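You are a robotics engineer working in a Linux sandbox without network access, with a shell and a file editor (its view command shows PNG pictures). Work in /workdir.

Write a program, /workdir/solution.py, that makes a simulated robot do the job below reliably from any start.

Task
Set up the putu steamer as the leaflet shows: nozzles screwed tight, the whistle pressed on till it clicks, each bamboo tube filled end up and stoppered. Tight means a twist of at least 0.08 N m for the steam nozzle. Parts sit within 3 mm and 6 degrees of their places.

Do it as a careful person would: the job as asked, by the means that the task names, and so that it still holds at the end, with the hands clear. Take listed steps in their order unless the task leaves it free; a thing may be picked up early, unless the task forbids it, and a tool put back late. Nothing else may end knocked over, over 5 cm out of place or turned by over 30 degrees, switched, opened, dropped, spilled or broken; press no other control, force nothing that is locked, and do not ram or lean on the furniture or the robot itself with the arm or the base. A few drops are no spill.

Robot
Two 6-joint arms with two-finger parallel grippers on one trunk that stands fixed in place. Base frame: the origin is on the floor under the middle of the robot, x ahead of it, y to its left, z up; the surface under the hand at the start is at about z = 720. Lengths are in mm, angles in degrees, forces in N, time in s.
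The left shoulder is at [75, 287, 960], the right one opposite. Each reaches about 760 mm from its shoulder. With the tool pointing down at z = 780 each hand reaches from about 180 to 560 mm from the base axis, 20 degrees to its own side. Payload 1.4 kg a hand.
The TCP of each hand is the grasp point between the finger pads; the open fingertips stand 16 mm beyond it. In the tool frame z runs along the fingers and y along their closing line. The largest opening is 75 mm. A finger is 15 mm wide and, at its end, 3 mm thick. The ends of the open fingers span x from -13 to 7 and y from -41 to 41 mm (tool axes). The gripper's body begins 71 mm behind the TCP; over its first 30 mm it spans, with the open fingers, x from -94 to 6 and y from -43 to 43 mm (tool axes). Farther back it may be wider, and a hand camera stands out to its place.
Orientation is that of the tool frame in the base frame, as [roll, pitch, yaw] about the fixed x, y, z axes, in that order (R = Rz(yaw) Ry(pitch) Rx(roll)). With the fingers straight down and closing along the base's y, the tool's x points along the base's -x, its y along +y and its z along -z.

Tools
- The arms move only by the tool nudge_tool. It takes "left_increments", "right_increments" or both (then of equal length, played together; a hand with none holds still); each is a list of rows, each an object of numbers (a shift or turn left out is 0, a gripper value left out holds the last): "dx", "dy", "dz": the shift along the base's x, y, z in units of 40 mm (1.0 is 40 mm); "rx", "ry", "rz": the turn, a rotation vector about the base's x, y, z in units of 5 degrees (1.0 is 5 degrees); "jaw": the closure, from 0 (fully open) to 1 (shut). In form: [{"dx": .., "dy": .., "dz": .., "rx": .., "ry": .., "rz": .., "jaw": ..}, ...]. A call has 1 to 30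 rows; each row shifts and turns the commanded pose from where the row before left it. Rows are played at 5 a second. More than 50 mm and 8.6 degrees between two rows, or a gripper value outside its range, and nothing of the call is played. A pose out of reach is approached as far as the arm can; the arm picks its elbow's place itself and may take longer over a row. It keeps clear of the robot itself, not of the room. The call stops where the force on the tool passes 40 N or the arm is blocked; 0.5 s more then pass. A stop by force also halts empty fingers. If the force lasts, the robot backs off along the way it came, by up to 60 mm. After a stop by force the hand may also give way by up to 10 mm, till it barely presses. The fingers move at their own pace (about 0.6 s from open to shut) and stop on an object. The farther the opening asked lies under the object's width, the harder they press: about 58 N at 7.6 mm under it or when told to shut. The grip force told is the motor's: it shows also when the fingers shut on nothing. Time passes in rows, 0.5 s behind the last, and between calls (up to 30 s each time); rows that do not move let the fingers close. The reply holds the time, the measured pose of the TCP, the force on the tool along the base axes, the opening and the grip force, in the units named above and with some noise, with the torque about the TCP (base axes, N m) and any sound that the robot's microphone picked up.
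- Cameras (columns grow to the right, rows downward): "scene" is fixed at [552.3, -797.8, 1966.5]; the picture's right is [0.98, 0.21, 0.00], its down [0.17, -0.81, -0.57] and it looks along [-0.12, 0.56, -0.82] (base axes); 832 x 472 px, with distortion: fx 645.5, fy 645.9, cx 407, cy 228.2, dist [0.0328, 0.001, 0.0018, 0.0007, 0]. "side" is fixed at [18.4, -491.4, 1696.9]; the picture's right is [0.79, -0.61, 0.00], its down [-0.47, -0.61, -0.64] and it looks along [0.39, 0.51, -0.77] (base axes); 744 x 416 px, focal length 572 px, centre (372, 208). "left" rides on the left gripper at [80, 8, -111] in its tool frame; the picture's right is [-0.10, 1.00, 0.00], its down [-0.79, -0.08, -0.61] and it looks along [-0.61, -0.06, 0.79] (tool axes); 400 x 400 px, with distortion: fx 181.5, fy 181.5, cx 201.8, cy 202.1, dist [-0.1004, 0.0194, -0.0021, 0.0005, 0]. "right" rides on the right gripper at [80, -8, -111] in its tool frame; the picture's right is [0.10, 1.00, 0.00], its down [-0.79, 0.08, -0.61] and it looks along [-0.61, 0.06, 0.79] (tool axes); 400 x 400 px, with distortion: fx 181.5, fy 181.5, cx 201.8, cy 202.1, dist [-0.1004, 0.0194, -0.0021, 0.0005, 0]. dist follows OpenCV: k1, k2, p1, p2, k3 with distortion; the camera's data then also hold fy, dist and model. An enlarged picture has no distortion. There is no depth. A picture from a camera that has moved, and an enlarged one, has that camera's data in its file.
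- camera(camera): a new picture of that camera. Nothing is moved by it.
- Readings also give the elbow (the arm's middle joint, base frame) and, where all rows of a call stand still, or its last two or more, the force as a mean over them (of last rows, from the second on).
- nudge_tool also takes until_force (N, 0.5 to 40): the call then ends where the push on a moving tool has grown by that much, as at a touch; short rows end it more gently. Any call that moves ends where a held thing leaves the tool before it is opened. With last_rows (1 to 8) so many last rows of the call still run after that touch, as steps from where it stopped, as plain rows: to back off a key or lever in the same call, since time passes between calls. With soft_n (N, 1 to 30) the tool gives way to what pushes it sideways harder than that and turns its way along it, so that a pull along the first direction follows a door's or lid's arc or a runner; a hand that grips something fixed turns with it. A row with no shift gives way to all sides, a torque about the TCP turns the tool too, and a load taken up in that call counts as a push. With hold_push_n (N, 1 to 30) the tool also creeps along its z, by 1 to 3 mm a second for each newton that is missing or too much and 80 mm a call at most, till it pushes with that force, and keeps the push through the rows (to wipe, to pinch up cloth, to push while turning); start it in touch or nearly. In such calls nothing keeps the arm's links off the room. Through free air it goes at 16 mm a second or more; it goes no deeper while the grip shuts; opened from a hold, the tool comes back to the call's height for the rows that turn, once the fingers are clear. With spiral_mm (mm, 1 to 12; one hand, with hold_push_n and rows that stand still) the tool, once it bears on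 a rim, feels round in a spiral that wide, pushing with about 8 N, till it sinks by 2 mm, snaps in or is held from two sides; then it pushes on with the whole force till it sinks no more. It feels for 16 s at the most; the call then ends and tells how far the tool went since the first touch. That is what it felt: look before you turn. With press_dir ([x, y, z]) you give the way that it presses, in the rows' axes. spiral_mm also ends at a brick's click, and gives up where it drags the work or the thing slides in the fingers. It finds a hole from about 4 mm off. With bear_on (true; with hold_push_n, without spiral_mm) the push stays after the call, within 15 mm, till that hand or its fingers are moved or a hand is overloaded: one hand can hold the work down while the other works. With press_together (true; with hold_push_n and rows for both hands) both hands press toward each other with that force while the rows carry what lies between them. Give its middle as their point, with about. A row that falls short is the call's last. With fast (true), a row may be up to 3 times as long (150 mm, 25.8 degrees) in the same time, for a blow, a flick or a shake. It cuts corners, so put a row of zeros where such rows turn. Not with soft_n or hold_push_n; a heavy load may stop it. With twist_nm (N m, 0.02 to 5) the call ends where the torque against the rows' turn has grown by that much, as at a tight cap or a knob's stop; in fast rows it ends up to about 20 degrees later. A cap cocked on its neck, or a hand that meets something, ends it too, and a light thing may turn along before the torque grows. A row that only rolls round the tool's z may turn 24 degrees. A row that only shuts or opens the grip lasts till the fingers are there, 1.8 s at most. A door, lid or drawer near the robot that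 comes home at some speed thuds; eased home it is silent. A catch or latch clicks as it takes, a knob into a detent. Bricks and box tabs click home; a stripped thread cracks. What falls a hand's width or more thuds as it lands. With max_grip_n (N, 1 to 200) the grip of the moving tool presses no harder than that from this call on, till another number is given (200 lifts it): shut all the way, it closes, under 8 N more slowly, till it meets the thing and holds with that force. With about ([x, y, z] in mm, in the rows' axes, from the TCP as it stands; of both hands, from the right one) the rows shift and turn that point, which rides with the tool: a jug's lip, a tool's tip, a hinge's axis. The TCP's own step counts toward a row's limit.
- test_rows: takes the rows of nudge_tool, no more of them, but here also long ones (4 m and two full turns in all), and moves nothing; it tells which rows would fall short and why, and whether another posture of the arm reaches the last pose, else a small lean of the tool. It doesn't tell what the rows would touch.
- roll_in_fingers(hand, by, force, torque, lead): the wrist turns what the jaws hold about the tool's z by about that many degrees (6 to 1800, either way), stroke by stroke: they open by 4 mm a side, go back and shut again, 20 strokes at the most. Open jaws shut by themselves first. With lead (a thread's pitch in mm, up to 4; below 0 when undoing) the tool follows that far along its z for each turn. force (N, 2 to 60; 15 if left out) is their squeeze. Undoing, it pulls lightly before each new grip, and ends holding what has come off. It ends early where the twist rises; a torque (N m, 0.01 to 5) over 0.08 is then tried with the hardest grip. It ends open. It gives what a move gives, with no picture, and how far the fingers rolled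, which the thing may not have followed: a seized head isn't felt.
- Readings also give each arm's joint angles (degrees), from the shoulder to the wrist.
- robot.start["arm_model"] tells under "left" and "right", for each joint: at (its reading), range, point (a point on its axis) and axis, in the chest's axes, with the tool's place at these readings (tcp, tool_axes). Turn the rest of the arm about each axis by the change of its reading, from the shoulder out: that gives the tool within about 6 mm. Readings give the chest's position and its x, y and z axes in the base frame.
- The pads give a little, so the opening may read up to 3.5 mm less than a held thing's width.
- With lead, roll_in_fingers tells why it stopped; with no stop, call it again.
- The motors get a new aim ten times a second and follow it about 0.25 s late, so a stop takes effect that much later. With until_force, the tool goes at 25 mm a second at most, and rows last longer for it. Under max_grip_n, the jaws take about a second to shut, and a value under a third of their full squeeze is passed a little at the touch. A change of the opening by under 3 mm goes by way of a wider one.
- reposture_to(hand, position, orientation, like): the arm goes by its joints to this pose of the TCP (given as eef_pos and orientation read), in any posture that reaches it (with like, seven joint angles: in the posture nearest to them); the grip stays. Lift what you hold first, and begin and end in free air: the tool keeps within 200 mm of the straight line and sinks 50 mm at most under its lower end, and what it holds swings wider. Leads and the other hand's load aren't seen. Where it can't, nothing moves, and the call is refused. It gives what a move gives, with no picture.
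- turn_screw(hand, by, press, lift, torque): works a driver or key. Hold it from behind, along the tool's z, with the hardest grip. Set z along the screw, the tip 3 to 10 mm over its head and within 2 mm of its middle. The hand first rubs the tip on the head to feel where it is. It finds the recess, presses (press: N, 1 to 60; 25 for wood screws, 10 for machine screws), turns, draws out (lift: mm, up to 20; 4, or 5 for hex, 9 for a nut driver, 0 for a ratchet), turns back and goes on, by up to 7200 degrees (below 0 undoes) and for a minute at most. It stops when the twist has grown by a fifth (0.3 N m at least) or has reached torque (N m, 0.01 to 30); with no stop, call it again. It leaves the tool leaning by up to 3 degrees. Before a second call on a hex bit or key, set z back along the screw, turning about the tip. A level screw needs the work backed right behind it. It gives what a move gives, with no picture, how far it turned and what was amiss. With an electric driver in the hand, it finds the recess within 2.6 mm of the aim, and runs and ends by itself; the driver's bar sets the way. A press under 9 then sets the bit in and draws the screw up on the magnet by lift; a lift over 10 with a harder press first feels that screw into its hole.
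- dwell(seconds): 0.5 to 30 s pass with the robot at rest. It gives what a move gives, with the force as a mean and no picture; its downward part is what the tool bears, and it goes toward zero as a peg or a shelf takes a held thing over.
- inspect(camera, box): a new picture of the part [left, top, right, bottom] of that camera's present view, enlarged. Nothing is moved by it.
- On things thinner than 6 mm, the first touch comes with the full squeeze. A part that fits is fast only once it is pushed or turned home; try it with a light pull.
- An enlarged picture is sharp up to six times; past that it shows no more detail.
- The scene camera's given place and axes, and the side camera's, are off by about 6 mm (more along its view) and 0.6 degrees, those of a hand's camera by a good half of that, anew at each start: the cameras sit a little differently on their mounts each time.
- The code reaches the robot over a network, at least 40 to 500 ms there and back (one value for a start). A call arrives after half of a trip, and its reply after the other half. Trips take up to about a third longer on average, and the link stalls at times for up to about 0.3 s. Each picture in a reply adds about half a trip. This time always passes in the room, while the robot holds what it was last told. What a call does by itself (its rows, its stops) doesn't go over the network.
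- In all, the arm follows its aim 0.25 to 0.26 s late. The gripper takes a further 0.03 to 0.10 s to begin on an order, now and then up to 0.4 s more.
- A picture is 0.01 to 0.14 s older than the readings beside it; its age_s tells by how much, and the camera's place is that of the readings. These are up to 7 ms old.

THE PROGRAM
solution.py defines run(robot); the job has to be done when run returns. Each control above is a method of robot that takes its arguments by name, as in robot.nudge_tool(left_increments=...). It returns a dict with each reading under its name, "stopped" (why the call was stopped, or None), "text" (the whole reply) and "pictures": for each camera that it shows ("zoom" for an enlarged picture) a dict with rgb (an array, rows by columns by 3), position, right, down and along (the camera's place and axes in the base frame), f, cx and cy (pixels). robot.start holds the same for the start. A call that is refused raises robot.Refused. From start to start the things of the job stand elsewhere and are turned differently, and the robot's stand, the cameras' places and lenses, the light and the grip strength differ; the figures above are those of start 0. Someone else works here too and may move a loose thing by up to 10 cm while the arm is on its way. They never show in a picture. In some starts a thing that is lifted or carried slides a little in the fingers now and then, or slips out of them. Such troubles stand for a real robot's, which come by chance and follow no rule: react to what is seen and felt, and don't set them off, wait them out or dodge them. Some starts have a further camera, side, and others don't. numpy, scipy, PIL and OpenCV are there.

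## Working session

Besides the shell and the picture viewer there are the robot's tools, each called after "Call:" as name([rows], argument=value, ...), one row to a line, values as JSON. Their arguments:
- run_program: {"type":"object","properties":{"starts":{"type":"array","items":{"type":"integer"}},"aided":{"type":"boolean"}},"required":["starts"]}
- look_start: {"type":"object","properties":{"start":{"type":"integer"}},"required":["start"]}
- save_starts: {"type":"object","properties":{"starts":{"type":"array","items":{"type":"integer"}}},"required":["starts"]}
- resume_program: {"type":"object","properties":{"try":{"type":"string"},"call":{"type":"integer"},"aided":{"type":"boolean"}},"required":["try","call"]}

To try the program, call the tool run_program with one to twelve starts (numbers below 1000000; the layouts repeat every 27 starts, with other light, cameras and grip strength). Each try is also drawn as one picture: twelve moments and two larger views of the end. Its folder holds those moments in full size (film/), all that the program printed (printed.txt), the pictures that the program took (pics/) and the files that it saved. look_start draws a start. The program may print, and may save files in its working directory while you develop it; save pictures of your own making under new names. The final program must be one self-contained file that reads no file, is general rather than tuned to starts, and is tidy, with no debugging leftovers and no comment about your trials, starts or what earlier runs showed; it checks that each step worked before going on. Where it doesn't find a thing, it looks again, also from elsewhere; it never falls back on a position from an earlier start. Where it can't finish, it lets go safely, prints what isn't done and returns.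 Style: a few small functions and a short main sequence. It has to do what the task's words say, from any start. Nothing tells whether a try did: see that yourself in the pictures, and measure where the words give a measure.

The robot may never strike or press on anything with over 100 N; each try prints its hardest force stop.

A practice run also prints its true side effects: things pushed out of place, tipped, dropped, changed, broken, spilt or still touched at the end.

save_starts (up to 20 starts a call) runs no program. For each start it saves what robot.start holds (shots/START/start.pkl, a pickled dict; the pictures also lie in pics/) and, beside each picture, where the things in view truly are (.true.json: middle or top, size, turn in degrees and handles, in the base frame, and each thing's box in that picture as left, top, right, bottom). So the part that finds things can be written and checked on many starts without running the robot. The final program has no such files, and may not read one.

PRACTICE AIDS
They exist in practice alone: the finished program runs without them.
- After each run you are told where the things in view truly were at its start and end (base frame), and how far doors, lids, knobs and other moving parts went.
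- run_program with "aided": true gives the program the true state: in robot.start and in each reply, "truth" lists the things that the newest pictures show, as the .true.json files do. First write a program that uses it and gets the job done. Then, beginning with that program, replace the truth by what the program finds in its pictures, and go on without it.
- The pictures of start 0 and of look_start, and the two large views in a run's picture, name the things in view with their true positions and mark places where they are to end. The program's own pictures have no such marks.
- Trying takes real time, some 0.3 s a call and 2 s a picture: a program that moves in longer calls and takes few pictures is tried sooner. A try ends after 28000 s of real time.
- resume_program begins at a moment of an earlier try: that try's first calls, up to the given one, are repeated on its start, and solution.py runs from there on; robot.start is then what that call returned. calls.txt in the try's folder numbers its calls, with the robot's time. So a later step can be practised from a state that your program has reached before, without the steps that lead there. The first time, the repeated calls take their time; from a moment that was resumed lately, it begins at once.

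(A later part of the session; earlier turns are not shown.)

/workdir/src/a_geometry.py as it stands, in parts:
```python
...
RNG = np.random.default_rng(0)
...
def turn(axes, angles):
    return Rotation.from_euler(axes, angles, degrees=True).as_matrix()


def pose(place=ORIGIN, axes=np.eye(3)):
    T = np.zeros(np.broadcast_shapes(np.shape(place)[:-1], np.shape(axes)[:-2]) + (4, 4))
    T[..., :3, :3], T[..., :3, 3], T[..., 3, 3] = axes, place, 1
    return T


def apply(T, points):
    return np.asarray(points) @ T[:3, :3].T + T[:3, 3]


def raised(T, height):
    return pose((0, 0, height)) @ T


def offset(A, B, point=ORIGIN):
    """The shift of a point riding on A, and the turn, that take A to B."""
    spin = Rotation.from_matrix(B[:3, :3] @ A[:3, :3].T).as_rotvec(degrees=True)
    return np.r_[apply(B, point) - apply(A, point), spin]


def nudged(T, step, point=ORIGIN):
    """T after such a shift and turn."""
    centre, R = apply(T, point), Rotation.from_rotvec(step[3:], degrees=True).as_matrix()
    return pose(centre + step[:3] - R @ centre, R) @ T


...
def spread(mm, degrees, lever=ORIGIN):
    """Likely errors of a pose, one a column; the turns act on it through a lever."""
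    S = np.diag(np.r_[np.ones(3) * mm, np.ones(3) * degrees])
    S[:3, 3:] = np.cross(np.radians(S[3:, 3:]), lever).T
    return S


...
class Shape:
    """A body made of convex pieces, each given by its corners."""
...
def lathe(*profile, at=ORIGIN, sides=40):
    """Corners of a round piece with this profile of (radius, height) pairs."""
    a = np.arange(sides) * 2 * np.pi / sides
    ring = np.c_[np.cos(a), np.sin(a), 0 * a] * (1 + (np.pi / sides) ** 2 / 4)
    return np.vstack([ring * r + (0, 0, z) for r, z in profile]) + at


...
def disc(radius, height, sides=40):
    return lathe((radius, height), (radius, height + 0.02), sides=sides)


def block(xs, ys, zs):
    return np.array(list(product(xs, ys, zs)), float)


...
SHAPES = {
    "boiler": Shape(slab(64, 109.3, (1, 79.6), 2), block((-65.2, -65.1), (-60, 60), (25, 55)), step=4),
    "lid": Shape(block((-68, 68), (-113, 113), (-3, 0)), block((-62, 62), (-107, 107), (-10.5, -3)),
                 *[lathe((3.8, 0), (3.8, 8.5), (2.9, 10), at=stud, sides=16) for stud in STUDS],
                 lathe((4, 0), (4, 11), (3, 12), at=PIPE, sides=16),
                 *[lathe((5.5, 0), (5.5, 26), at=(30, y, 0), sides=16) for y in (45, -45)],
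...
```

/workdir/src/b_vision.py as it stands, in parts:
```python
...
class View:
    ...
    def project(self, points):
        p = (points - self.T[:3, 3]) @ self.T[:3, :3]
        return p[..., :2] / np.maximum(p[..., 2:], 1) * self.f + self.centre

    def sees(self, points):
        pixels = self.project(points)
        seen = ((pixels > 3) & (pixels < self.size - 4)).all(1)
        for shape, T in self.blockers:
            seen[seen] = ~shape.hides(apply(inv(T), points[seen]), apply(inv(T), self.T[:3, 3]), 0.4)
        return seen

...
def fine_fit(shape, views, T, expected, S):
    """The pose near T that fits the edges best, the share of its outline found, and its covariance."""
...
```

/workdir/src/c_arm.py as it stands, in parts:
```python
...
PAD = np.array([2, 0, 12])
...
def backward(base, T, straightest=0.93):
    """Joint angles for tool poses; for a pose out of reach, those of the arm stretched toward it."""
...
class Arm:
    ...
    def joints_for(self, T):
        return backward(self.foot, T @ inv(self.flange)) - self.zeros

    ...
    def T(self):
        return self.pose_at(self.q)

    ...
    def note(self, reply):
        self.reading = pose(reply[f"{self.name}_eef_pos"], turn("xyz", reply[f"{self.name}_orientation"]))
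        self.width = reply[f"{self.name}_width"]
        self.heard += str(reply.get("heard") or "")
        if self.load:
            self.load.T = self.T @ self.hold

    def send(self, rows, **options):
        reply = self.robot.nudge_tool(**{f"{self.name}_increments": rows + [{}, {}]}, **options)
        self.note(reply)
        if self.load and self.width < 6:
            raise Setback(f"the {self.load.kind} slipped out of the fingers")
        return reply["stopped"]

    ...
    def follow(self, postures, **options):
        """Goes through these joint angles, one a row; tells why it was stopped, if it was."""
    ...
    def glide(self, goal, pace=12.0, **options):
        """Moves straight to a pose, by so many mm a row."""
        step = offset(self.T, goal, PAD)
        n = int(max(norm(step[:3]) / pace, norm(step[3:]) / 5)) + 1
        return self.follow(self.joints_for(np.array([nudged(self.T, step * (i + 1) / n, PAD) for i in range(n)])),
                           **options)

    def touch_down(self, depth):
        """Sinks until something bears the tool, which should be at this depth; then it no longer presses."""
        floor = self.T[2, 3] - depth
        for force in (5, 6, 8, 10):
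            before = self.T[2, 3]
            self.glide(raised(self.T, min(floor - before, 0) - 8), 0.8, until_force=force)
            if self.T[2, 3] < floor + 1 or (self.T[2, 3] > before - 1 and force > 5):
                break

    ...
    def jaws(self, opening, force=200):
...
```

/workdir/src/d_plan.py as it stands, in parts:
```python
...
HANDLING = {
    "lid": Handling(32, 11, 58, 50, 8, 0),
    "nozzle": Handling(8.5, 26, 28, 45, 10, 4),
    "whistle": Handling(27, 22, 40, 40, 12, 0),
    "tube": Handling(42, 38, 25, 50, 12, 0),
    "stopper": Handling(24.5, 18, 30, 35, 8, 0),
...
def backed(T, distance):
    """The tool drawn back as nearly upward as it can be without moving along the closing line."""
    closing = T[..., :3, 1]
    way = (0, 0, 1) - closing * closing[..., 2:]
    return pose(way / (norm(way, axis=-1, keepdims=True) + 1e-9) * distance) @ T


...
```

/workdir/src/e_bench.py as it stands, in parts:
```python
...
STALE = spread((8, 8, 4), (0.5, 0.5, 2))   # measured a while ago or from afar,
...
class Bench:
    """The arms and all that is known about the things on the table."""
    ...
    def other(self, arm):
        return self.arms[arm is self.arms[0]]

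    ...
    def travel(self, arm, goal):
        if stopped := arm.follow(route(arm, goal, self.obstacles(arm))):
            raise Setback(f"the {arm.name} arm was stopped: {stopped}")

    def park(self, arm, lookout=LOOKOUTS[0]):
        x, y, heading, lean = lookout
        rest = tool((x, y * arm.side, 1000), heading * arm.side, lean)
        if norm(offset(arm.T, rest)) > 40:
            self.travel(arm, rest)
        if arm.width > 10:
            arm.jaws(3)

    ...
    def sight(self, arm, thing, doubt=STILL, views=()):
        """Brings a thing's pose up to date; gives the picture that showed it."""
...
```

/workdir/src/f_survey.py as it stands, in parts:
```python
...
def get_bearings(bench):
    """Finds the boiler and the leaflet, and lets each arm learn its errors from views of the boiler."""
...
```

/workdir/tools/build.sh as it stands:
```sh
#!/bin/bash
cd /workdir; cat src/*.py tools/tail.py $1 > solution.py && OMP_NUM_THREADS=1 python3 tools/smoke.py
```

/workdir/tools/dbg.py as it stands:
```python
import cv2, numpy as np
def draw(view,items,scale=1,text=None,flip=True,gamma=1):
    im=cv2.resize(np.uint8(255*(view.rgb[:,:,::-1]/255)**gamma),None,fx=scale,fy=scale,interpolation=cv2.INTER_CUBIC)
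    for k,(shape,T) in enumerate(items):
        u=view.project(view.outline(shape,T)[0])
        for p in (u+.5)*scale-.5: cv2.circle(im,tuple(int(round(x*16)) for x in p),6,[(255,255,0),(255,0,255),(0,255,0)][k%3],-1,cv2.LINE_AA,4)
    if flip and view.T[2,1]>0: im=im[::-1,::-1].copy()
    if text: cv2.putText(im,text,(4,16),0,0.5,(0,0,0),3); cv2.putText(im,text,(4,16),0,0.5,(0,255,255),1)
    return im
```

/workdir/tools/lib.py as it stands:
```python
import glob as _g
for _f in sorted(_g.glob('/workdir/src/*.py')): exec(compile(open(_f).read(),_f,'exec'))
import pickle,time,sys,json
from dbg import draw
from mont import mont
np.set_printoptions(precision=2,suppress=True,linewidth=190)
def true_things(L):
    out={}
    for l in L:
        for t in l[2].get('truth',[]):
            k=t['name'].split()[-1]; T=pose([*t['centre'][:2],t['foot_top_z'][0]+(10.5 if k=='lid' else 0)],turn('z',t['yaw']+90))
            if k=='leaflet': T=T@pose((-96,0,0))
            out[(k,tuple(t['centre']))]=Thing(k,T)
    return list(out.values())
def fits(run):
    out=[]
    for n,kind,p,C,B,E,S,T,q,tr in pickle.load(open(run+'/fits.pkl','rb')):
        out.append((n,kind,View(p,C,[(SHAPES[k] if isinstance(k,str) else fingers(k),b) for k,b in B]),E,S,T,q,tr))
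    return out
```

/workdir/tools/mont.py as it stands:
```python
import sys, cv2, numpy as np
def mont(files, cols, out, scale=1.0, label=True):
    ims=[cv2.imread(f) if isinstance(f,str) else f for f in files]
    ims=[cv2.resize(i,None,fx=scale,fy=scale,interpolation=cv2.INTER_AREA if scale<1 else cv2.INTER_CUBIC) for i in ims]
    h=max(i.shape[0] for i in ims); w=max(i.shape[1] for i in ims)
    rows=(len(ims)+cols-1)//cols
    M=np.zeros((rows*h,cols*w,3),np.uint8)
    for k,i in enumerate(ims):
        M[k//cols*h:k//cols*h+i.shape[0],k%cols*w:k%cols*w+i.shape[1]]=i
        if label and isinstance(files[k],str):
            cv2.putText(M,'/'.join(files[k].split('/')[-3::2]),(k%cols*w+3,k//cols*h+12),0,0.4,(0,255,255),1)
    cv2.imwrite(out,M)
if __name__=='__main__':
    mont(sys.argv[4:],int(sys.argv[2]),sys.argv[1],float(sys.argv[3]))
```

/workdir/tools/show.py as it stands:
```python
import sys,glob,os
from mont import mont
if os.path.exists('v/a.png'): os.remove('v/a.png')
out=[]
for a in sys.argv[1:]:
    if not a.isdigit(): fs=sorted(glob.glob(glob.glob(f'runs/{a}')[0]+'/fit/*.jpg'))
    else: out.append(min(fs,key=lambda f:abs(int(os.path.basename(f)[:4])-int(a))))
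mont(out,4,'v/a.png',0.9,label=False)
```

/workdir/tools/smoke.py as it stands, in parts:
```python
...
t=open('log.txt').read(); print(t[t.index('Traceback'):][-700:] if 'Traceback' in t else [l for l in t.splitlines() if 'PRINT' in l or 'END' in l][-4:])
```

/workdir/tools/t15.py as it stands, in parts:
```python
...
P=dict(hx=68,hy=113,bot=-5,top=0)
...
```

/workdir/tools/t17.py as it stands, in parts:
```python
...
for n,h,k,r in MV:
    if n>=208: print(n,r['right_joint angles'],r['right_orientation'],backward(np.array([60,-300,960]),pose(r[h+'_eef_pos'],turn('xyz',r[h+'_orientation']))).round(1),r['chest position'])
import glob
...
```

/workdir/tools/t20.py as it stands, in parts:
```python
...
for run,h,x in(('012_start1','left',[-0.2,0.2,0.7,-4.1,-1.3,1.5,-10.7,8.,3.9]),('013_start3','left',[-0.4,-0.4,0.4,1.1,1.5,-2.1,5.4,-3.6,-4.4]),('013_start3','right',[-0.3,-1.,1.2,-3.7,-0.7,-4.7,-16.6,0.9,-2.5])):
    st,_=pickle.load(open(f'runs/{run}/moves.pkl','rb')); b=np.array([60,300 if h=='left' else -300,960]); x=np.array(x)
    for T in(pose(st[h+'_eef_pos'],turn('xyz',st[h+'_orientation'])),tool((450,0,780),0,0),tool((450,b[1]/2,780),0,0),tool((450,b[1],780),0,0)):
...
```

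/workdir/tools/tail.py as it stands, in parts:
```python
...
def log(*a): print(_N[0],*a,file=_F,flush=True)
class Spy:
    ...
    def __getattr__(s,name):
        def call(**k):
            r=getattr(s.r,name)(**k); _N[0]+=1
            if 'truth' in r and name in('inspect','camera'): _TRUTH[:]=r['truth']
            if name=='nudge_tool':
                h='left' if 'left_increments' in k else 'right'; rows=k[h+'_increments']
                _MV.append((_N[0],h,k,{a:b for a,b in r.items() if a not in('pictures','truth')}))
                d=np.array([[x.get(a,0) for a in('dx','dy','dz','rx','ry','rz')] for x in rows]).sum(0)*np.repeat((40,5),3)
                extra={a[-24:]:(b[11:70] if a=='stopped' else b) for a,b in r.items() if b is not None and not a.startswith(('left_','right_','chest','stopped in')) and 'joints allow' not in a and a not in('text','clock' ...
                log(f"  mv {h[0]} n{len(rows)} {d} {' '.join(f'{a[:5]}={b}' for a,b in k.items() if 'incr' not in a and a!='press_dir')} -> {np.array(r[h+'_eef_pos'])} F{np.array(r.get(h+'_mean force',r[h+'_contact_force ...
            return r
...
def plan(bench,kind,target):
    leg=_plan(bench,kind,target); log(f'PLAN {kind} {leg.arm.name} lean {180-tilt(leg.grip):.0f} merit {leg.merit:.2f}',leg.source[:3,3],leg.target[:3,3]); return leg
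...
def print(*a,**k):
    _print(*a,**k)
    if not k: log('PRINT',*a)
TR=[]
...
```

```bash
cd /workdir && L=runs/017_start34/log.txt; grep -E "SEEN|PLAN|MISSED|AFTER|PRINT|END" $L | cut -c1-170;  grep STROKE $L | awk '{printf "%s:%s%s/%s ", $3,$4,substr($5,1,1),$6}'; echo; grep -E "SEEN" runs/017_start{30,33,36}/log.txt | cut -c15-200 | head -42
```

```text
19 SEEN l bo0.82(44) [bo0.61]
28 SEEN r bo0.85(45) [bo0.49]
59 SEEN l le0.96(-1) le0.56(-1) le0.56(-1)
68 SEEN r le0.97(-1)
79 SEEN l li0.77(6) li0.78(6) li0.78(6)
88 SEEN r [li0.46]
104 SEEN l no0.90(7) no0.83(7) no0.82(8)
131 SEEN r tu0.92(3) tu0.92(1) st0.89(3) wh0.86(7) no0.74(2) st0.87(3) st0.84(3) no0.79(2) [tu0.48]
145 SEEN l
159 SEEN r tu0.93(3)
159 PLAN lid left lean 42 merit 0.77 [511.2 357.  736. ] [563.7  -7.8 800.5]
190 MISSED [-0.9  0.3 -4.4  0.3 -0.1 -0.3]
206 MISSED [-1.3  1.2 -4.5  0.7  0.1 -0. ]
223 MISSED [-1.5 -2.4 -8.7 -1.7 -0.3 -0.2]
242 MISSED [-0.4  1.8 -3.7 -1.6  0.5  0.7]
243 PRINT Trying again: the lid does not slide on.
257 PLAN lid left lean 41 merit 0.78 [561.8  -9.9 802.4] [563.7  -7.8 800.5]
289 MISSED [-0.5 -0.3 -8.9 -0.1 -0.  -0.2]
311 AFTER lid [-0.9  1.3 -0.4 -0.3  0.5 -0.4] [ 0.7 -0.7  0. ]
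322 PLAN nozzle left lean 30 merit 0.97 [559.2 164.9 721.6] [530.3  61.8 803.5]
382 MISSED [-2.5  2.1 -9.9  0.   0.2  0.4]
397 MISSED [-2.4  1.5 -9.9  0.2  0.5  0.5]
501 AFTER nozzle [-0.6 -0.2  0.7  0.   0.2  0.3] [ 0.8  0.4 -0.4]
511 PLAN nozzle left lean 40 merit 0.89 [435.2  44.6 718. ] [535.6 -12.5 804.6]
658 AFTER nozzle [-1.4 -0.3  0.8 -0.1  0.4  2. ] [ 0.9  0.3 -0.2]
667 PLAN nozzle right lean 35 merit 0.88 [395.5 -99.9 721. ] [541.6 -82.2 805.5]
793 AFTER nozzle [-0.4 -0.9  0.6 -0.1 -0.3 -1.5] [ 0.2  0.9 -0.3]
801 PLAN whistle right lean 45 merit 0.94 [ 493.2 -429.2  720.3] [607.9 -91.9 804.1]
847 AFTER whistle [-0.1 -0.3  0.1 -0.   0.   1.5] [ 1.   0.3 -0.1]
854 PLAN tube right lean 45 merit 0.91 [ 371.7 -163.3  722.1] [529.8  57.7 805.1]
901 AFTER tube [-1.9  0.8  0.5  0.3 -0.6  0.4] [ 0.8  0.6 -0.1]
908 PLAN tube right lean 40 merit 0.94 [ 578.  -285.4  727. ] [536.9 -10.7 805.2]
965 AFTER tube [ 0.6  0.1  0.3  0.1  0.1 -0.5] [ 0.8  0.6 -0.2]
971 PLAN tube right lean 30 merit 0.98 [ 578.8 -352.3  723.5] [541.  -81.1 804.2]
1016 AFTER tube [-1.  -1.5  0.7 -0.1 -0.3 -0.7] [ 0.8  0.4 -0.4]
1021 PLAN stopper right lean 45 merit 0.91 [ 496.4 -211.1  720.1] [528.3  57.8 861. ]
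1069 AFTER stopper [ 0.4 -0.   0.5 -0.1  0.2 -0.1] [ 0.8  0.6 -0.1]
1073 PLAN stopper right lean 40 merit 0.94 [ 496.1 -288.8  721. ] [537.3 -12.3 860.9]
1116 AFTER stopper [ 0.9 -0.3 -0.1 -0.1  0.1  0. ] [ 0.8  0.6 -0.2]
1119 PLAN stopper right lean 35 merit 0.97 [ 495.2 -368.   722.7] [541.1 -83.6 861.4]
1154 AFTER stopper [ 0.4 -0.   0.3 -0.1  0.2 -0.3] [ 0.8  0.4 -0.3]
1154 PRINT The steamer is set up.
1156 END cpu 196.752637635
-25:-90F/808.0 30:-90F/808.2 30:-90F/807.8 30:-90F/807.1 30:-89F/806.8 30:-90F/806.6 30:-90F/806.3 30:-89F/805.5 30:-90F/805.1 30:-25T/804.4 30:28T/804.5 -38:-88F/808.2 22:-87F/808.4 23:-87F/808.9 23:-87F/808.2 22:-87F/807.4 22:-87F/807.2 23:-87F/806.8 22:-87F/806.6 22:-87F/805.8 21:-87F/805.6 22:-37T/805.9 23:21T/805.0 25:-34F/807.9 80:-34F/808.0 81:-34F/806.8 80:-34F/806.1 80:-34F/806.8 80:-34F/805.3 81:-34F/805.0 81:-34F/804.8 81:-34F/804.5 81:-27T/804.1 81:77T/803.6 
30/log.txt:19 SEEN l bo0.73(21) [bo0.64] [bo0.60]
30/log.txt:28 SEEN r [bo0.82] [bo0.58] [bo0.48]
30/log.txt:60 SEEN l le0.96(-1) le0.68(-1)
30/log.txt:69 SEEN r le0.94(-1) le0.92(-1)
30/log.txt:80 SEEN l li0.80(5) li0.78(5) li0.79(5)
30/log.txt:89 SEEN r [li0.50] [li0.50] [li0.47]
30/log.txt:107 SEEN l tu0.88(4) no0.83(2) no0.80(3) st0.73(4)
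30/log.txt:130 SEEN r tu0.94(1) tu0.91(2) tu0.93(3) st0.86(3) st0.85(2) no0.80(3) st0.85(2) [st0.46]
30/log.txt:145 SEEN l no0.70(9)
30/log.txt:157 SEEN r
30/log.txt:171 SEEN l
30/log.txt:185 SEEN r wh0.79(4)
30/log.txt:760 SEEN l
30/log.txt:769 SEEN r [li0.48] [li0.47] [li0.47]
30/log.txt:780 SEEN l
30/log.txt:789 SEEN r [li0.45] [li0.54]
30/log.txt:800 SEEN l [li0.46]
30/log.txt:809 SEEN r [li0.51] [li0.53] [li0.47]
30/log.txt:820 SEEN l
30/log.txt:829 SEEN r [li0.47] [li0.47] [li0.46]
30/log.txt:840 SEEN l
30/log.txt:849 SEEN r
33/log.txt:20 SEEN l bo0.75(25) [bo0.70] [bo0.65]
33/log.txt:29 SEEN r bo0.77(35)
33/log.txt:60 SEEN l le0.96(5) le0.95(5) le0.87(16)
33/log.txt:69 SEEN r le0.96(5) le0.96(8) [le0.92]
33/log.txt:80 SEEN l li0.79(4) li0.79(4)
33/log.txt:89 SEEN r [li0.50]
33/log.txt:105 SEEN l no0.84(2) no0.85(1) st0.74(2)
33/log.txt:127 SEEN r tu0.90(5) tu0.89(5) tu0.88(5) st0.85(4) wh0.82(8) no0.71(4) st0.80(4)
33/log.txt:142 SEEN l no0.75(3)
33/log.txt:156 SEEN r st0.74(6)
36/log.txt:19 SEEN l bo0.79(5) [bo0.57] [bo0.50]
36/log.txt:28 SEEN r bo0.57(34) [bo0.49]
36/log.txt:59 SEEN l le0.96(-1) le0.89(-1) le0.59(-1)
36/log.txt:68 SEEN r le0.62(-1) le0.59(-1) le0.51(-1)
36/log.txt:79 SEEN l li0.78(4) li0.78(4) li0.77(4)
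36/log.txt:88 SEEN r [li0.49] [li0.48]
36/log.txt:109 SEEN l tu0.92(4) no0.91(4) no0.90(3) no0.88(3) st0.80(5) tu0.91(3)
36/log.txt:132 SEEN r tu0.93(3) tu0.93(2) tu0.94(2) st0.83(2) st0.91(2) wh0.75(2) st0.88(2)
36/log.txt:257 SEEN l no0.89(3)
36/log.txt:269 SEEN r
```

```bash
cd /workdir && L=runs/017_start34/log.txt; awk '$1>=374 && $1<=382 || $1>=392 && $1<=397' $L | grep -v learn | cut -c1-170; L=runs/017_start36/log.txt; grep -m3 -E "PLAN" $L; n=$(grep -m1 "PRINT" $L | cut -d' ' -f1); awk -v n=$n '$1>=n-6 && $1<=n' $L | cut -c1-175; python3 tools/show.py '017*36' $((n-14)) $((n-2)) '017*33' 19 20
```

```text
374  see nozzle q0.86 at[528.7  56.9 818.9] tilt0.1 d[-0.2 -0.2  0.   0.1 -0.  -0.1] sd[0.3 0.2 0.2] ([529.0, 57.0, 830.0], 171.0, 0)
375  see lid q0.69 at[563.6  -9.5 804.6] tilt0.1 d[ 0.   0.6 -0.2  0.1 -0.   0. ] sd[0.3 0.2 0.2] ([563.0, -10.0, 818.0], -85.0, 0)
376   mv l n3 [ 0.7  0.7 -0.9  0.   0.1  0.2] until=15 -> [520.8  54.9 839.8] F[-0.6  0.2 -0.8] M[-0.01, 0.01, 0.01] w24.3 g24.1 t486 
377   mv l n24 [  0.1  -0.  -17.5   0.    0.   -0. ] until=5 -> [522.7  54.2 834.8] F[ 1.3 -1.   2.5] M[0.01, 0.05, 0.04] w24.3 g24.1 t489 {'stopped': 'row 13 (left hand)
378   mv l n18 [  0.   -0.  -12.4   0.    0.    0. ] until=6 -> [523.   54.  834.5] F[-1.2  1.4  0.5] M[-0.01, -0.01, 0.01] w24.3 g24.3 t491 {'stopped': 'row 7 (left hand
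379  see nozzle q0.86 at[531.7  56.7 813.8] tilt0.2 d[-0.8 -0.2 -0.1  0.1 -0.   0.1] sd[0.3 0.2 0.2] ([531.0, 55.0, 826.0], 171.0, 0)
380  see lid q0.69 at[563.7  -8.2 803.6] tilt0.2 d[ 0.1  1.3 -1.   0.2  0.1  0.2] sd[0.3 0.2 0.2] ([563.0, -10.0, 818.0], -85.0, 0)
381  see nozzle q0.85 at[531.8  56.6 813.8] tilt0.2 d[ 0.1 -0.   0.  -0.   0.1 -0.2] sd[0.3 0.2 0.2] ([531.0, 55.0, 826.0], 171.0, 0)
382  see lid q0.70 at[563.7  -8.3 803.7] tilt0.2 d[ 0.  -0.1  0.   0.1  0.1  0.1] sd[0.3 0.2 0.2] ([563.0, -10.0, 818.0], -85.0, 0)
382 MISSED [-2.5  2.1 -9.9  0.   0.2  0.4]
392   mv l n24 [  0.   -0.  -17.5   0.    0.    0. ] until=5 -> [522.8  55.4 834.6] F[-3.3  1.3 -0.5] M[-0.01, 0.02, 0.0] w24.3 g23.8 t505 {'stopped': 'row 13 (left hand)
393   mv l n20 [  0.   -0.  -13.6  -0.   -0.    0. ] until=6 -> [522.8  55.4 834.6] F[-0.1 -0.1  2.2] M[0.03, 0.01, -0.01] w24.3 g24.3 t507 {'stopped': 'row 4 (left hand)
394  see nozzle q0.86 at[531.9  57.9 814.1] tilt0.6 d[-0.3 -0.3  0.1  0.1 -0.   0.2] sd[0.3 0.2 0.2] ([531.0, 56.0, 826.0], 171.0, 0)
395  see lid q0.69 at[564.1  -7.7 803.9] tilt0.2 d[-1.1 -0.1 -0.4  0.2  0.1  0.1] sd[0.3 0.2 0.2] ([563.0, -10.0, 818.0], -85.0, 0)
396  see nozzle q0.86 at[531.9  57.9 814.1] tilt0.5 d[-0.  -0.   0.   0.   0.  -0.3] sd[0.3 0.2 0.2] ([531.0, 56.0, 826.0], 171.0, 0)
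397  see lid q0.69 at[563.9  -7.7 804. ] tilt0.2 d[-0.1  0.1  0.   0.1  0.1 -0.1] sd[0.3 0.2 0.2] ([563.0, -10.0, 818.0], -85.0, 0)
397 MISSED [-2.4  1.5 -9.9  0.2  0.5  0.5]
132 PLAN lid left lean 42 merit 0.72 [510.3 550.5 735.8] [515.2 150.9 799. ]
184 PLAN nozzle left lean 30 merit 0.99 [418.2 354.3 726.5] [487.1 221.8 802.3]
214 PLAN nozzle left lean 30 merit 0.99 [418.2 355.4 727.1] [487.1 221.8 802.3]
194  see nozzle q0.80 at[417.2 354.4 726. ] tilt0.5 d[-0.1 -0.   0.   0.3  0.4 -0. ] sd[0.3 0.1 0.2] ([419.0, 352.0, 738.0], -121.0, 0)
195   mv l n4 [ 0.3 -1.6 -6.1 -0.  -0.1 -0.1] until=15 -> [413.3 352.1 745.8] F[-0.1  0.1  1.2] M[0.01, 0.01, 0.02] w43.9 g0.0 t238 
196  see nozzle q0.81 at[417.2 353.4 725.7] tilt0.5 d[ 0.1 -1.  -0.3  0.3  0.4 -0. ] sd[0.3 0.1 0.2] ([419.0, 352.0, 738.0], -121.0, 0)
197   mv l n3 [ 0.1 -1.2 -0.9  0.  -0.1 -0.1] until=15 -> [412.9 350.3 744.5] F[-0.1  0.3  0.8] M[-0.02, 0.03, 0.0] w43.9 g0.0 t240 
198  see nozzle q0.80 at[417.2 353.2 725.8] tilt0.5 d[-0.  -0.2  0.1  0.3  0.4 -0. ] sd[0.3 0.1 0.2] ([419.0, 352.0, 738.0], -121.0, 0)
199   mv l n3 [0 0 0 0 0 0] max_g=28 -> [414.4 349.7 744.9] F[-1.4 -0.1  3.4] M[-0.08, -0.05, 0.01] w30.0 g24.6 t246 
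200   mv l n3 [0 0 0 0 0 0] max_g=28 -> [414.5 349.7 744.9] F[-1.4 -0.6  3.8] M[-0.04, -0.08, 0.01] w30.0 g23.6 t247 
200 PRINT Trying again: the fingers did not close on the nozzle.
```

View /workdir/v/a.png

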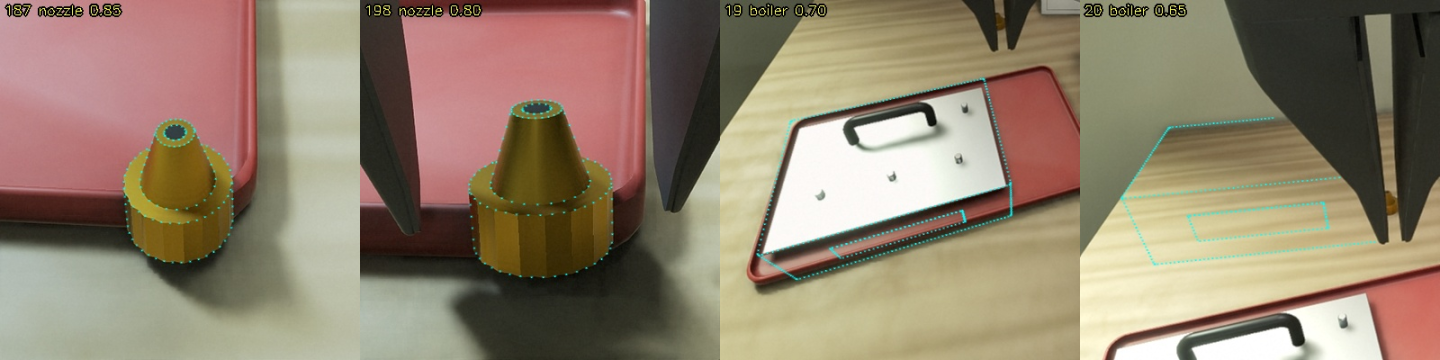

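```bash
cd /workdir/tools && cat > t24.py <<'E'
from lib import *
rows=[]
for run in sys.argv[1:]:
    st,MV=pickle.load(open(run+'/moves.pkl','rb')); F=pickle.load(open(run+'/fits.pkl','rb'))
    rp=lambda r,h:pose(r[h+'_eef_pos'],turn('xyz',r[h+'_orientation']))
    fit={f[0]:f for f in F}; last=None
    for i,(n,h,k,r) in enumerate(MV):
        R=k[h+'_increments']; d=np.array([[x.get(a,0) for a in('dx','dy','dz','rx','ry','rz')] for x in R]).sum(0)*np.repeat((40,5),3)
        if k.get('until_force')!=15 or r['stopped']: continue
        a=fit.get(n-1); b=fit.get(n+2) if a and a[1]=='lid' else fit.get(n+1)
        if not a or not b or a[1]!=b[1] or (a[1]!='lid' and r[h+'_gripper_force']>5) or (a[1]=='lid' and r[h+'_width']<13): continue
        T1=rp(r,h); base=np.array([60,300*(1 if h=='left' else -1),960]); T0=nudged(T1,-d)
        cmd=offset(T0,T1,PAD)[:3]
        M=inv(T1)@b[3]  # approx mount
        p=np.array([0,-8,150.]) # pad in camera frame
        if a[1]=='lid': vis=apply(b[7]@inv(b[7])@b[3],p)-apply(b[7]@inv(a[7])@a[3],p)
        else:
            m=SHAPES[a[1]].middle; vis=-b[3][:3,:3]@(apply(inv(b[3])@b[7],m)-apply(inv(a[3])@a[7],m))
            if norm(apply(inv(b[3])@b[7],m)-p)>30: continue
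        prev=[x for x in MV[:i] if x[1]==h][-1][3]
        rd=offset(rp(prev,h),T1,PAD)[:3]
        dq=backward(base,T1)-backward(base,T0); aq=np.delete(np.array(r[h+'_joint angles'])-prev[h+'_joint angles'],2)
        rows.append((cmd,vis,rd,dq,aq))
cmd,vis,rd,dq,aq=map(np.array,zip(*rows))
for lo,hi in((0,1.2),(1.2,2),(2,4),(4,10),(10,40)):
    s=(norm(cmd,axis=1)>lo)&(norm(cmd,axis=1)<hi)
    print(lo,hi,s.sum(),'vis-cmd',(vis-cmd)[s].mean(0),(vis-cmd)[s].std(0),'rd-vis',(rd-vis)[s].std(0),'gain',(vis*cmd)[s].sum(0)/(cmd*cmd)[s].sum(0))
s=np.flatnonzero(norm(cmd,axis=1)<3)[20:34]
for i in s: print(cmd[i].round(1),vis[i].round(1),dq[i].round(1),aq[i].round(1))
E
OMP_NUM_THREADS=1 python3 t24.py ../runs/017_start34 ../runs/015_start8
```

```text
0 1.2 8 vis-cmd [-0.08 -0.09 -0.96] [0.67 0.7  1.36] rd-vis [0.18 0.64 0.31] gain [ 1.28  0.55 -0.29]
1.2 2 32 vis-cmd [-0.07 -0.3  -0.44] [0.83 0.81 1.07] rd-vis [0.39 0.6  0.31] gain [0.93 0.51 0.85]
2 4 61 vis-cmd [-0.07 -0.34 -0.3 ] [1.13 0.83 1.52] rd-vis [0.61 0.85 0.44] gain [0.77 0.69 1.05]
4 10 30 vis-cmd [-0.04 -0.37  0.26] [1.02 0.96 1.28] rd-vis [0.62 0.98 0.39] gain [0.84 0.71 0.94]
10 40 31 vis-cmd [-0.42 -0.08 -0.16] [1.14 0.84 1.15] rd-vis [0.6  0.73 0.34] gain [0.93 1.08 1.  ]
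[-0.4  1.5 -0.4] [-0.4  0.8 -0.6] [ 0.2 -0.   0.2  0.  -0.3 -0.1] [-0.2  0.   0.1  0.  -0.1 -0.1]
[-0.8 -1.6  0.7] [-0.4 -1.2 -0.3] [-0.  -0.1  0.2 -0.3 -0.7 -0.8] [-0.1  0.   0.1 -0.2 -0.8 -0.7]
[-0.4 -0.4  1. ] [-1.5 -0.5 -2.7] [ 0.  -0.2  0.1 -0.  -0.4 -0.7] [ 0.  -0.1  0.7 -0.8 -0.5 -0.6]
[0.9 1.1 0.9] [0.6 0.1 0.2] [ 0.1  0.4 -0.9  1.   0.3  0.8] [-0.1  0.5 -1.1  1.   0.4  1. ]
[1.6 2.  0.2] [ 0.8  0.6 -0.1] [ 0.3 -0.6  1.2 -1.2 -0.2 -0.6] [-0.2  0.1 -0.1 -0.1  0.  -0.2]
[1.4 1.3 0.5] [-0.   0.1 -0.2] [ 0.2  0.2 -0.5  0.5  0.   0.4] [-0.2  0.   0.1  0.  -0.1  0.1]
[1.4 1.2 0.7] [ 1.  -0.   0.5] [ 0.2  0.1 -0.3  0.2 -0.   0. ] [-0.2  0.1 -0.3  0.1  0.   0.1]
[ 1.7 -0.1 -1.3] [ 2.  -0.1 -1.1] [-0.1  1.2 -1.9  1.4  0.7  1.1] [ 0.2  1.3 -2.3  1.7  0.8  1.4]
[ 1.8  1.2 -0. ] [ 0.4 -0.3  0.1] [ 0.2  0.6 -1.2  1.  -0.   0.4] [-0.3  0.7 -1.6  1.4  0.   0.3]
[ 1.3  1.5 -0.1] [ 0.1  0.1 -0.3] [ 0.2 -0.3  0.7 -0.7 -0.1 -0.2] [0.  0.  0.  0.  0.  0.2]
[-1.3 -0.6 -0.5] [-0.4 -0.4 -0.9] [-0.   0.   0.1  0.1  0.1  0.2] [ 0.   0.1  0.3 -0.3  0.   0. ]
[-2.3  1.  -1.2] [-3.5  0.  -3.4] [ 0.1 -0.   0.3  0.   0.2 -0.1] [ 0.2  0.1  0.5  0.2 -0.1 -0.1]
[1.3 1.  2. ] [1.4 0.9 1.6] [ 0.  -0.1 -0.2 -0.1  0.1 -0.3] [ 0.   0.1 -0.5  0.  -0.1  0.1]
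[ 0.1  1.7 -1.8] [ 1.8  0.3 -2.5] [ 0.3  0.6 -0.8  0.6 -0.1  1. ] [ 0.2  0.7 -0.9  0.4  0.  -1.3]
```

```bash
cd /workdir/tools && sed -i 's/rows.append((cmd,vis,rd,dq,aq))/rows.append((cmd,vis,rd,dq,aq,n))/; s/cmd,vis,rd,dq,aq=map/cmd,vis,rd,dq,aq,N=map/' t24.py && python3 - <<'E'
s=open('t24.py').read(); s=s[:s.index('for lo,hi')]+'''for i in np.flatnonzero((N>350)&(N<412)): print(N[i],cmd[i].round(1),vis[i].round(1),rd[i].round(1),dq[i].round(1),aq[i].round(1))
'''
open('t25.py','w').write(s)
E
OMP_NUM_THREADS=1 python3 t25.py ../runs/017_start34; awk '$1>=352 && $1<=376' ../runs/017_start34/log.txt | grep "see" | sed 's/tilt.*sd\[[^]]*\]//' | cut -c1-100
```

```text
355 [ 1.4 -1.  -8.1] [ 1.8  0.3 -4.3] [ 1.4 -0.4 -5.2] [ 0.2  0.4  1.5 -2.5 -0.6  0. ] [-0.1  0.1  1.3 -2.  -0.3  0.2]
358 [ -0.5  -1.2 -25.2] [  1.8  -0.3 -24.2] [ -0.6  -0.8 -23.7] [ 0.   2.1  2.4 -4.3 -0.6 -0.5] [-0.1  1.9  2.6 -4.4 -0.4 -0.1]
361 [-2.  -0.8 -1.3] [-0.8  0.6 -4.4] [-2.  -0.6 -3. ] [-0.2  0.   0.1  0.1  0.1 -0.1] [ 0.2 -0.1  0.7 -0.7  0.  -0.1]
364 [-1.3 -1.3  3.1] [ 0.4 -0.3  3.8] [ 0.5 -1.2  3.3] [-0.2 -0.2 -0.5  0.9  0.1  0. ] [ 0.1  0.  -0.8  1.   0.  -0.2]
367 [-1.6 -1.  -0.7] [-3.6 -0.2 -3.5] [-3.9 -0.5 -2.5] [-0.2 -0.   0.1  0.1  0.1 -0. ] [ 0.3 -0.1  0.6  0.   0.   0. ]
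370 [ 1.9 -0.8  2.9] [ 0.7 -1.1  3.2] [ 1.4 -1.1  2.6] [-0.  -0.1 -0.4  0.1  0.1  0.1] [ 0.  -0.1 -0.4  0.2  0.1  0. ]
373 [ 1.3  0.2 -0.4] [ 0.6 -0.5  0.5] [0.4 0.2 0.4] [ 0.1  0.3 -0.4  0.1 -0.1 -0.1] [ 0.   0.1 -0.1  0.   0.   0. ]
386 [-1.7  1.7  1.4] [-3.5  1.7 -1.1] [-2.5  2.  -1.2] [ 0.1 -0.4  0.3  0.4  0.1  0.3] [-0.1 -0.3  0.7  0.   0.   0.2]
389 [ 1.8 -0.   2.6] [ 1.9 -0.7  2.7] [ 1.6 -0.3  3. ] [ 0.1 -0.1 -0.4  0.3 -0.  -0. ] [-0.1  0.  -0.6  0.5  0.   0. ]
401 [-2.9  1.6  3.3] [-2.5  1.2  3.2] [-2.3  1.7  3.3] [-0.  -0.6  0.1  1.   0.2  0.3] [-0.1 -0.5 -0.4  1.5  0.   0.2]
411 [ 0.2 -3.   5.6] [ 0.2 -3.3  6.7] [ 0.3 -3.   6.1] [-0.3  0.7 -2.7  2.7  0.3  1.2] [ 0.3  0.9 -3.1  3.2  0.4  1.3]
353  see nozzle q0.82 at[530.8  61.6 847.2]  ([530.0, 59.0, 858.0], 172.0, 1)
354  see lid q0.73 at[566.1  -6.8 803.8]  ([563.0, -10.0, 818.0], -85.0, 0)
356  see nozzle q0.82 at[532.8  61.  842. ]  ([532.0, 59.0, 854.0], 172.0, 0)
357  see lid q0.70 at[566.2  -7.5 803.2]  ([563.0, -10.0, 818.0], -85.0, 0)
359  see nozzle q0.87 at[532.1  60.4 818.3]  ([532.0, 58.0, 830.0], 172.0, 0)
360  see lid q0.66 at[564.5  -7.3 803.3]  ([563.0, -10.0, 818.0], -85.0, 0)
362  see nozzle q0.86 at[529.9  59.5 815.3]  ([530.0, 59.0, 827.0], 172.0, 0)
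363  see lid q0.68 at[563.1  -8.8 804.5]  ([563.0, -10.0, 818.0], -85.0, 0)
365  see nozzle q0.87 at[530.3  58.4 818.5]  ([531.0, 59.0, 830.0], 171.0, 0)
366  see lid q0.67 at[563.1  -9.8 804.1]  ([563.0, -10.0, 818.0], -85.0, 0)
368  see nozzle q0.85 at[526.7  57.8 816.1]  ([527.0, 58.0, 827.0], 171.0, 1)
369  see lid q0.70 at[563.2 -10.  805.2]  ([563.0, -10.0, 818.0], -85.0, 0)
371  see nozzle q0.86 at[528.1  56.9 818.6]  ([528.0, 57.0, 829.0], 171.0, 0)
372  see lid q0.69 at[563.6 -10.1 804.8]  ([563.0, -10.0, 818.0], -85.0, 0)
374  see nozzle q0.86 at[528.7  56.9 818.9]  ([529.0, 57.0, 830.0], 171.0, 0)
375  see lid q0.69 at[563.6  -9.5 804.6]  ([563.0, -10.0, 818.0], -85.0, 0)
```

```bash
cd /workdir && cat > tools/x4.py <<'E'
def experiment(robot):
    bench=Bench(robot); get_bearings(bench); bench.things+=[t for t in TR if t.kind in HANDLING]
    out=[]
    for kind in('nozzle','tube'):
        leg=plan(bench,kind,bench.landmark.T@pose((-28,0,83))); arm,part=leg.arm,leg.part; part.T=leg.source
        bench.park(bench.other(arm)); arm.jaws(60); bench.travel(arm,backed(part.T@leg.grip,65)); bench.sight(arm,part,STALE); arm.glide(backed(part.T@leg.grip,42)); home=arm.T
        def where():
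            bench.sight(arm,part); return -home[:3,:3]@apply(inv(arm.T),part.middle)
        for name in 'ABCDE':
            for k in range(11):
                p0=where(); d=RNG.normal(size=3)*1.2+(0,0,4*(k%2)); d[:2]+=0.3*offset(arm.T,home)[:2]; G=pose(d)@arm.T
                q=arm.joints_for(G); up=arm.joints_for(raised(G,6))-q; sw=np.array([.4,0,0,0,.8,.8])
                if name=='A': arm.follow(np.array([q]))
                if name=='B': arm.follow(np.array([q+up*s for s in(1,1,.6,.3,.12,0)]))
                if name=='C': arm.follow(np.array([q+(up+sw)*s for s in(1,1,.6,.3,.12,0)]))
                if name=='D': arm.follow(np.array([q+(up+sw)*s for s in(1,1,-.7,-.7,.5,.5,-.3,-.3,.15,.15,-.07,0)]))
                if name=='E': arm.follow(np.linspace(arm.q,q,7)[1:])
                p1=where(); e=p1-p0-d; f=np.full(3,np.nan)
                if k%2==0: arm.glide(raised(arm.T,-4),.8); f=where()-p1+(0,0,4)
                out.append((kind,name,k,e,f))
            o=[x for x in out if x[:2]==(kind,name) and x[2]>0]; E=np.array([x[3] for x in o]); Fd=np.array([x[4] for x in o])
            log('RES',arm.name,name,'err',E.mean(0).round(2).tolist(),E.std(0).round(2).tolist(),'drift',np.nanmean(Fd,0).round(2).tolist(),np.nanstd(Fd,0).round(2).tolist())
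            arm.glide(home)
E
tools/build.sh tools/x4.py
```

```text
['509 END cpu 5.522337992']
```

Call:
run_program(starts=[34,39], aided=true)

```text
start 34: the program ran to its end; ended at 697 s after 539 calls; force stops 0; side effects: none; picture: runs/018_start34/film.png
truly, at the start (base frame, mm): putu boiler middle [563.0, -10.0, 760.0], turned -85.0 degrees; boiler lid middle [513.0, 351.0, 750.0], turned -87.0 degrees; bamboo tube middle [373.0, -160.0, 752.0], turned -25.0 degrees; wooden stopper middle [497.0, -206.0, 740.0], turned -90.0 degrees; bamboo tube middle [577.0, -284.0, 756.0], turned -90.0 degrees; wooden stopper middle [497.0, -284.0, 740.0], turned -90.0 degrees; bamboo tube middle [582.0, -348.0, 756.0], turned 159.0 degrees; wooden stopper middle [497.0, -362.0, 740.0], turned -90.0 degrees; steam nozzle middle [397.0, -98.0, 733.0], turned -84.0 degrees; steam nozzle middle [562.0, 158.0, 737.0], turned 158.0 degrees; steam nozzle middle [436.0, 40.0, 733.0], turned -52.0 degrees; steam whistle middle [490.0, -424.0, 742.0], turned 14.0 degrees; red putu tray middle [515.0, 306.0, 726.0], turned -87.0 degrees
truly, at the end (base frame, mm): putu boiler middle [563.0, -10.0, 760.0], turned -85.0 degrees; boiler lid middle [513.0, 351.0, 750.0], turned -87.0 degrees; bamboo tube middle [373.0, -160.0, 752.0], turned -25.0 degrees; wooden stopper middle [497.0, -206.0, 740.0], turned -90.0 degrees; bamboo tube middle [577.0, -284.0, 756.0], turned -90.0 degrees; wooden stopper middle [497.0, -284.0, 740.0], turned -90.0 degrees; bamboo tube middle [582.0, -348.0, 756.0], turned 159.0 degrees; wooden stopper middle [497.0, -362.0, 740.0], turned -90.0 degrees; steam nozzle middle [397.0, -98.0, 733.0], turned -84.0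 degrees; steam nozzle middle [562.0, 158.0, 737.0], turned 158.0 degrees; steam nozzle middle [436.0, 40.0, 733.0], turned -52.0 degrees; steam whistle middle [490.0, -424.0, 742.0], turned 14.0 degrees; red bamboo tray middle [543.0, -316.0, 726.0], turned -90.0 degrees; red putu tray middle [515.0, 306.0, 726.0], turned -87.0 degrees; steamer leaflet middle [787.0, 4.0, 853.0], turned -90.0 degrees

start 39: the program ran to its end; ended at 622 s after 537 calls; force stops 0; side effects: none; picture: runs/018_start39/film.png
truly, at the start (base frame, mm): putu boiler middle [529.0, -59.0, 760.0], turned -94.0 degrees; boiler lid middle [498.0, 294.0, 750.0], turned -93.0 degrees; bamboo tube middle [498.0, -229.0, 756.0], turned 90.0 degrees; wooden stopper middle [425.0, -263.0, 740.0], turned -178.0 degrees; bamboo tube middle [527.0, -334.0, 756.0], turned -90.0 degrees; wooden stopper middle [457.0, -352.0, 740.0], turned 145.0 degrees; bamboo tube middle [517.0, -422.0, 756.0], turned 100.0 degrees; wooden stopper middle [496.0, -494.0, 740.0], turned 40.0 degrees; steam nozzle middle [298.0, 125.0, 733.0], turned 136.0 degrees; steam nozzle middle [383.0, -68.0, 733.0], turned -73.0 degrees; steam nozzle middle [547.0, 128.0, 737.0], turned -93.0 degrees; steam whistle middle [567.0, -464.0, 742.0], turned 147.0 degrees; red bamboo tray middle [493.0, -366.0, 726.0], turned -90.0 degrees; red putu tray middle [496.0, 249.0, 726.0], turned -93.0 degrees
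truly, at the end (base frame, mm): putu boiler middle [529.0, -59.0, 760.0], turned -94.0 degrees; boiler lid middle [498.0, 294.0, 750.0], turned -93.0 degrees; bamboo tube middle [498.0, -229.0, 756.0], turned 90.0 degrees; wooden stopper middle [425.0, -263.0, 740.0], turned -178.0 degrees; bamboo tube middle [527.0, -334.0, 756.0], turned -90.0 degrees; wooden stopper middle [457.0, -352.0, 740.0], turned 145.0 degrees; bamboo tube middle [517.0, -422.0, 756.0], turned 100.0 degrees; wooden stopper middle [496.0, -494.0, 740.0], turned 40.0 degrees; steam nozzle middle [298.0, 125.0, 733.0], turned 136.0 degrees; steam nozzle middle [383.0, -68.0, 733.0], turned -73.0 degrees; steam nozzle middle [547.0, 128.0, 737.0], turned -93.0 degrees; steam whistle middle [567.0, -464.0, 742.0], turned 147.0 degrees; red bamboo tray middle [493.0, -366.0, 726.0], turned -90.0 degrees; steamer leaflet middle [731.0, -115.0, 853.0], turned -88.0 degrees; red putu tray middle [496.0, 249.0, 726.0], turned -93.0 degrees
```

```bash
cd /workdir && grep -h -E "RES|Error|Setback" runs/018*/log.txt
```

```text
118 RES left A err [0.1, 0.09, -1.41] [0.7, 1.47, 2.17] drift [-0.11, -0.08, 2.76] [1.14, 0.48, 1.14]
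164 RES left B err [0.02, -0.0, -0.03] [0.59, 0.63, 0.83] drift [-0.11, 0.15, 0.01] [0.27, 0.22, 0.41]
210 RES left C err [0.45, 0.1, 0.05] [0.94, 0.49, 0.59] drift [-0.95, -0.18, -0.79] [0.6, 0.44, 0.82]
256 RES left D err [0.36, 0.02, -0.58] [0.96, 0.76, 0.96] drift [-0.67, 0.17, 0.88] [0.43, 0.09, 0.89]
302 RES left E err [-0.12, -0.08, -1.65] [0.79, 0.8, 1.79] drift [0.14, 0.3, 3.12] [0.63, 0.22, 1.12]
354 RES right A err [0.39, 0.2, -0.35] [0.62, 0.6, 1.11] drift [-0.69, -0.35, 0.41] [0.26, 0.21, 0.93]
400 RES right B err [0.24, -0.03, 0.15] [0.41, 0.73, 0.48] drift [-0.39, -0.11, -0.3] [0.35, 0.54, 0.58]
446 RES right C err [0.16, 0.32, -0.32] [0.47, 1.23, 0.69] drift [-0.0, -0.49, 0.57] [0.47, 0.52, 0.54]
492 RES right D err [0.33, 0.28, -0.26] [0.67, 0.52, 0.65] drift [-0.89, -0.38, 0.16] [0.41, 0.21, 0.54]
538 RES right E err [0.54, 0.47, -0.41] [1.09, 1.1, 1.15] drift [-1.28, -0.77, 0.77] [0.5, 0.72, 0.82]
118 RES right A err [0.5, 0.03, -0.73] [0.7, 0.55, 1.77] drift [-1.04, -0.38, 1.12] [0.9, 0.47, 1.17]
164 RES right B err [0.14, -0.04, -0.11] [0.58, 0.78, 0.79] drift [0.06, -0.11, 0.32] [0.53, 0.59, 0.92]
210 RES right C err [-0.02, 0.29, -0.14] [0.96, 0.95, 0.41] drift [0.17, -0.3, 0.15] [0.4, 0.33, 0.62]
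256 RES right D err [0.15, 0.25, -0.44] [0.56, 0.62, 1.01] drift [-0.29, -0.17, 0.68] [0.34, 0.29, 0.45]
302 RES right E err [0.28, 0.02, -0.61] [0.71, 1.5, 1.34] drift [-0.39, 0.03, 1.24] [0.79, 1.08, 0.69]
352 RES right A err [0.42, 0.33, -1.27] [0.53, 1.7, 1.9] drift [-0.95, -0.45, 2.36] [0.72, 0.43, 0.37]
398 RES right B err [0.12, 0.19, -0.03] [0.54, 0.44, 1.13] drift [0.04, -0.03, -0.12] [0.56, 0.05, 0.86]
444 RES right C err [-0.13, 0.16, -0.02] [0.69, 0.71, 0.55] drift [0.08, -0.5, 0.01] [0.49, 0.44, 0.68]
490 RES right D err [-0.16, -0.08, -1.08] [1.15, 0.73, 1.02] drift [0.47, 0.09, 1.73] [0.43, 0.07, 0.74]
536 RES right E err [0.24, -0.01, -0.88] [0.63, 0.98, 2.36] drift [-0.28, -0.17, 1.39] [0.7, 0.29, 0.38]
```

```bash
cd /workdir/tools && cat > t26.py <<'E'
from lib import *
F=[f for f in fits('/workdir/runs/017_start34') if f[1]=='tube' and f[7] and f[0]<1020][::6]
def mk(a,b,R): return Shape(lathe((18.9,0),(18.9,64)),lathe((R,a),(R,b)),disc(14,64),disc(14,-.02))
for a,b,R in [(14.5,17.5,19.3),(15,18,19.3),(15.5,18.5,19.3),(16,19,19.3),(16.5,19.5,19.3),(17,20,19.3),(16,19,19.05),(16,19,19.6),(16,18.5,19.3),(15.5,19,19.3)]:
    sh=mk(a,b,R); flip=pose((0,0,64),turn('x',180))
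    Q=np.array([[fine_fit(sh,[v],T@X,T@X,spread(3,2))[1] for X in(pose(),flip)] for n,k,v,E,S,T,q,tr in F])
    print(a,b,R,Q.mean(0),(Q[:,0]-Q[:,1]).min().round(2),len(Q))
def green(v,P):
    x,y=v.project(P[v.sees(P)]).round().astype(int).T; r,g,b=cv2.blur(v.rgb,(3,3))[y,x].T.astype(float)
    return np.mean((g>1.2*r+2)&(g>1.15*b+2)).round(2) if len(x) else -1
for run in('016_start28','016_start30','017_start33','017_start36','016_start39'):
    A=fits('/workdir/runs/'+run)
    print(run,'boiler',*[f"{q:.2f}/{green(v,apply(T,block([-65.2],range(-55,56,10),range(28,53,4))))}" for n,k,v,E,S,T,q,tr in A if k=='boiler' and n<30],'tube',*[green(v,apply(T,np.vstack([disc(r,64,12) for r in(4,8,11)]))) for n,k,v,E,S,T,q,tr in A if k=='tube' and tr][:4])
E
OMP_NUM_THREADS=1 python3 t26.py
```

```text
14.5 17.5 19.3 [0.82 0.76] 0.01 13
15 18 19.3 [0.79 0.75] -0.02 13
15.5 18.5 19.3 [0.79 0.75] 0.0 13
16 19 19.3 [0.79 0.76] -0.0 13
16.5 19.5 19.3 [0.8  0.75] 0.02 13
17 20 19.3 [0.84 0.76] 0.06 13
16 19 19.05 [0.78 0.76] -0.01 13
16 19 19.6 [0.79 0.75] -0.02 13
16 18.5 19.3 [0.79 0.76] -0.01 13
15.5 19 19.3 [0.78 0.75] -0.01 13
016_start28 boiler 0.79/0.29 0.72/0.0 0.65/0.0 0.79/0.54 0.73/-1 0.69/0.0 0.88/0.58 0.79/0.0 tube 0.67 0.72 0.86
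016_start30 boiler 0.70/0.58 0.71/-1 0.61/0.0 0.59/0.12 0.67/-1 0.48/0.0 0.34/0.0 0.45/0.0 tube
017_start33 boiler 0.75/0.61 0.70/0.0 0.65/0.0 0.77/0.29 0.36/0.0 0.43/0.0 tube 0.53 0.72 0.47 0.53
017_start36 boiler 0.79/0.77 0.57/0.0 0.50/0.0 0.57/0.03 0.45/0.0 0.49/0.0 tube 0.33 0.33 0.53 0.47
016_start39 boiler 0.75/0.27 0.66/0.0 0.55/0.0 0.76/0.18 0.72/-1 0.68/0.0 0.81/0.74 0.78/0.02 tube 0.61 0.61 0.67
```

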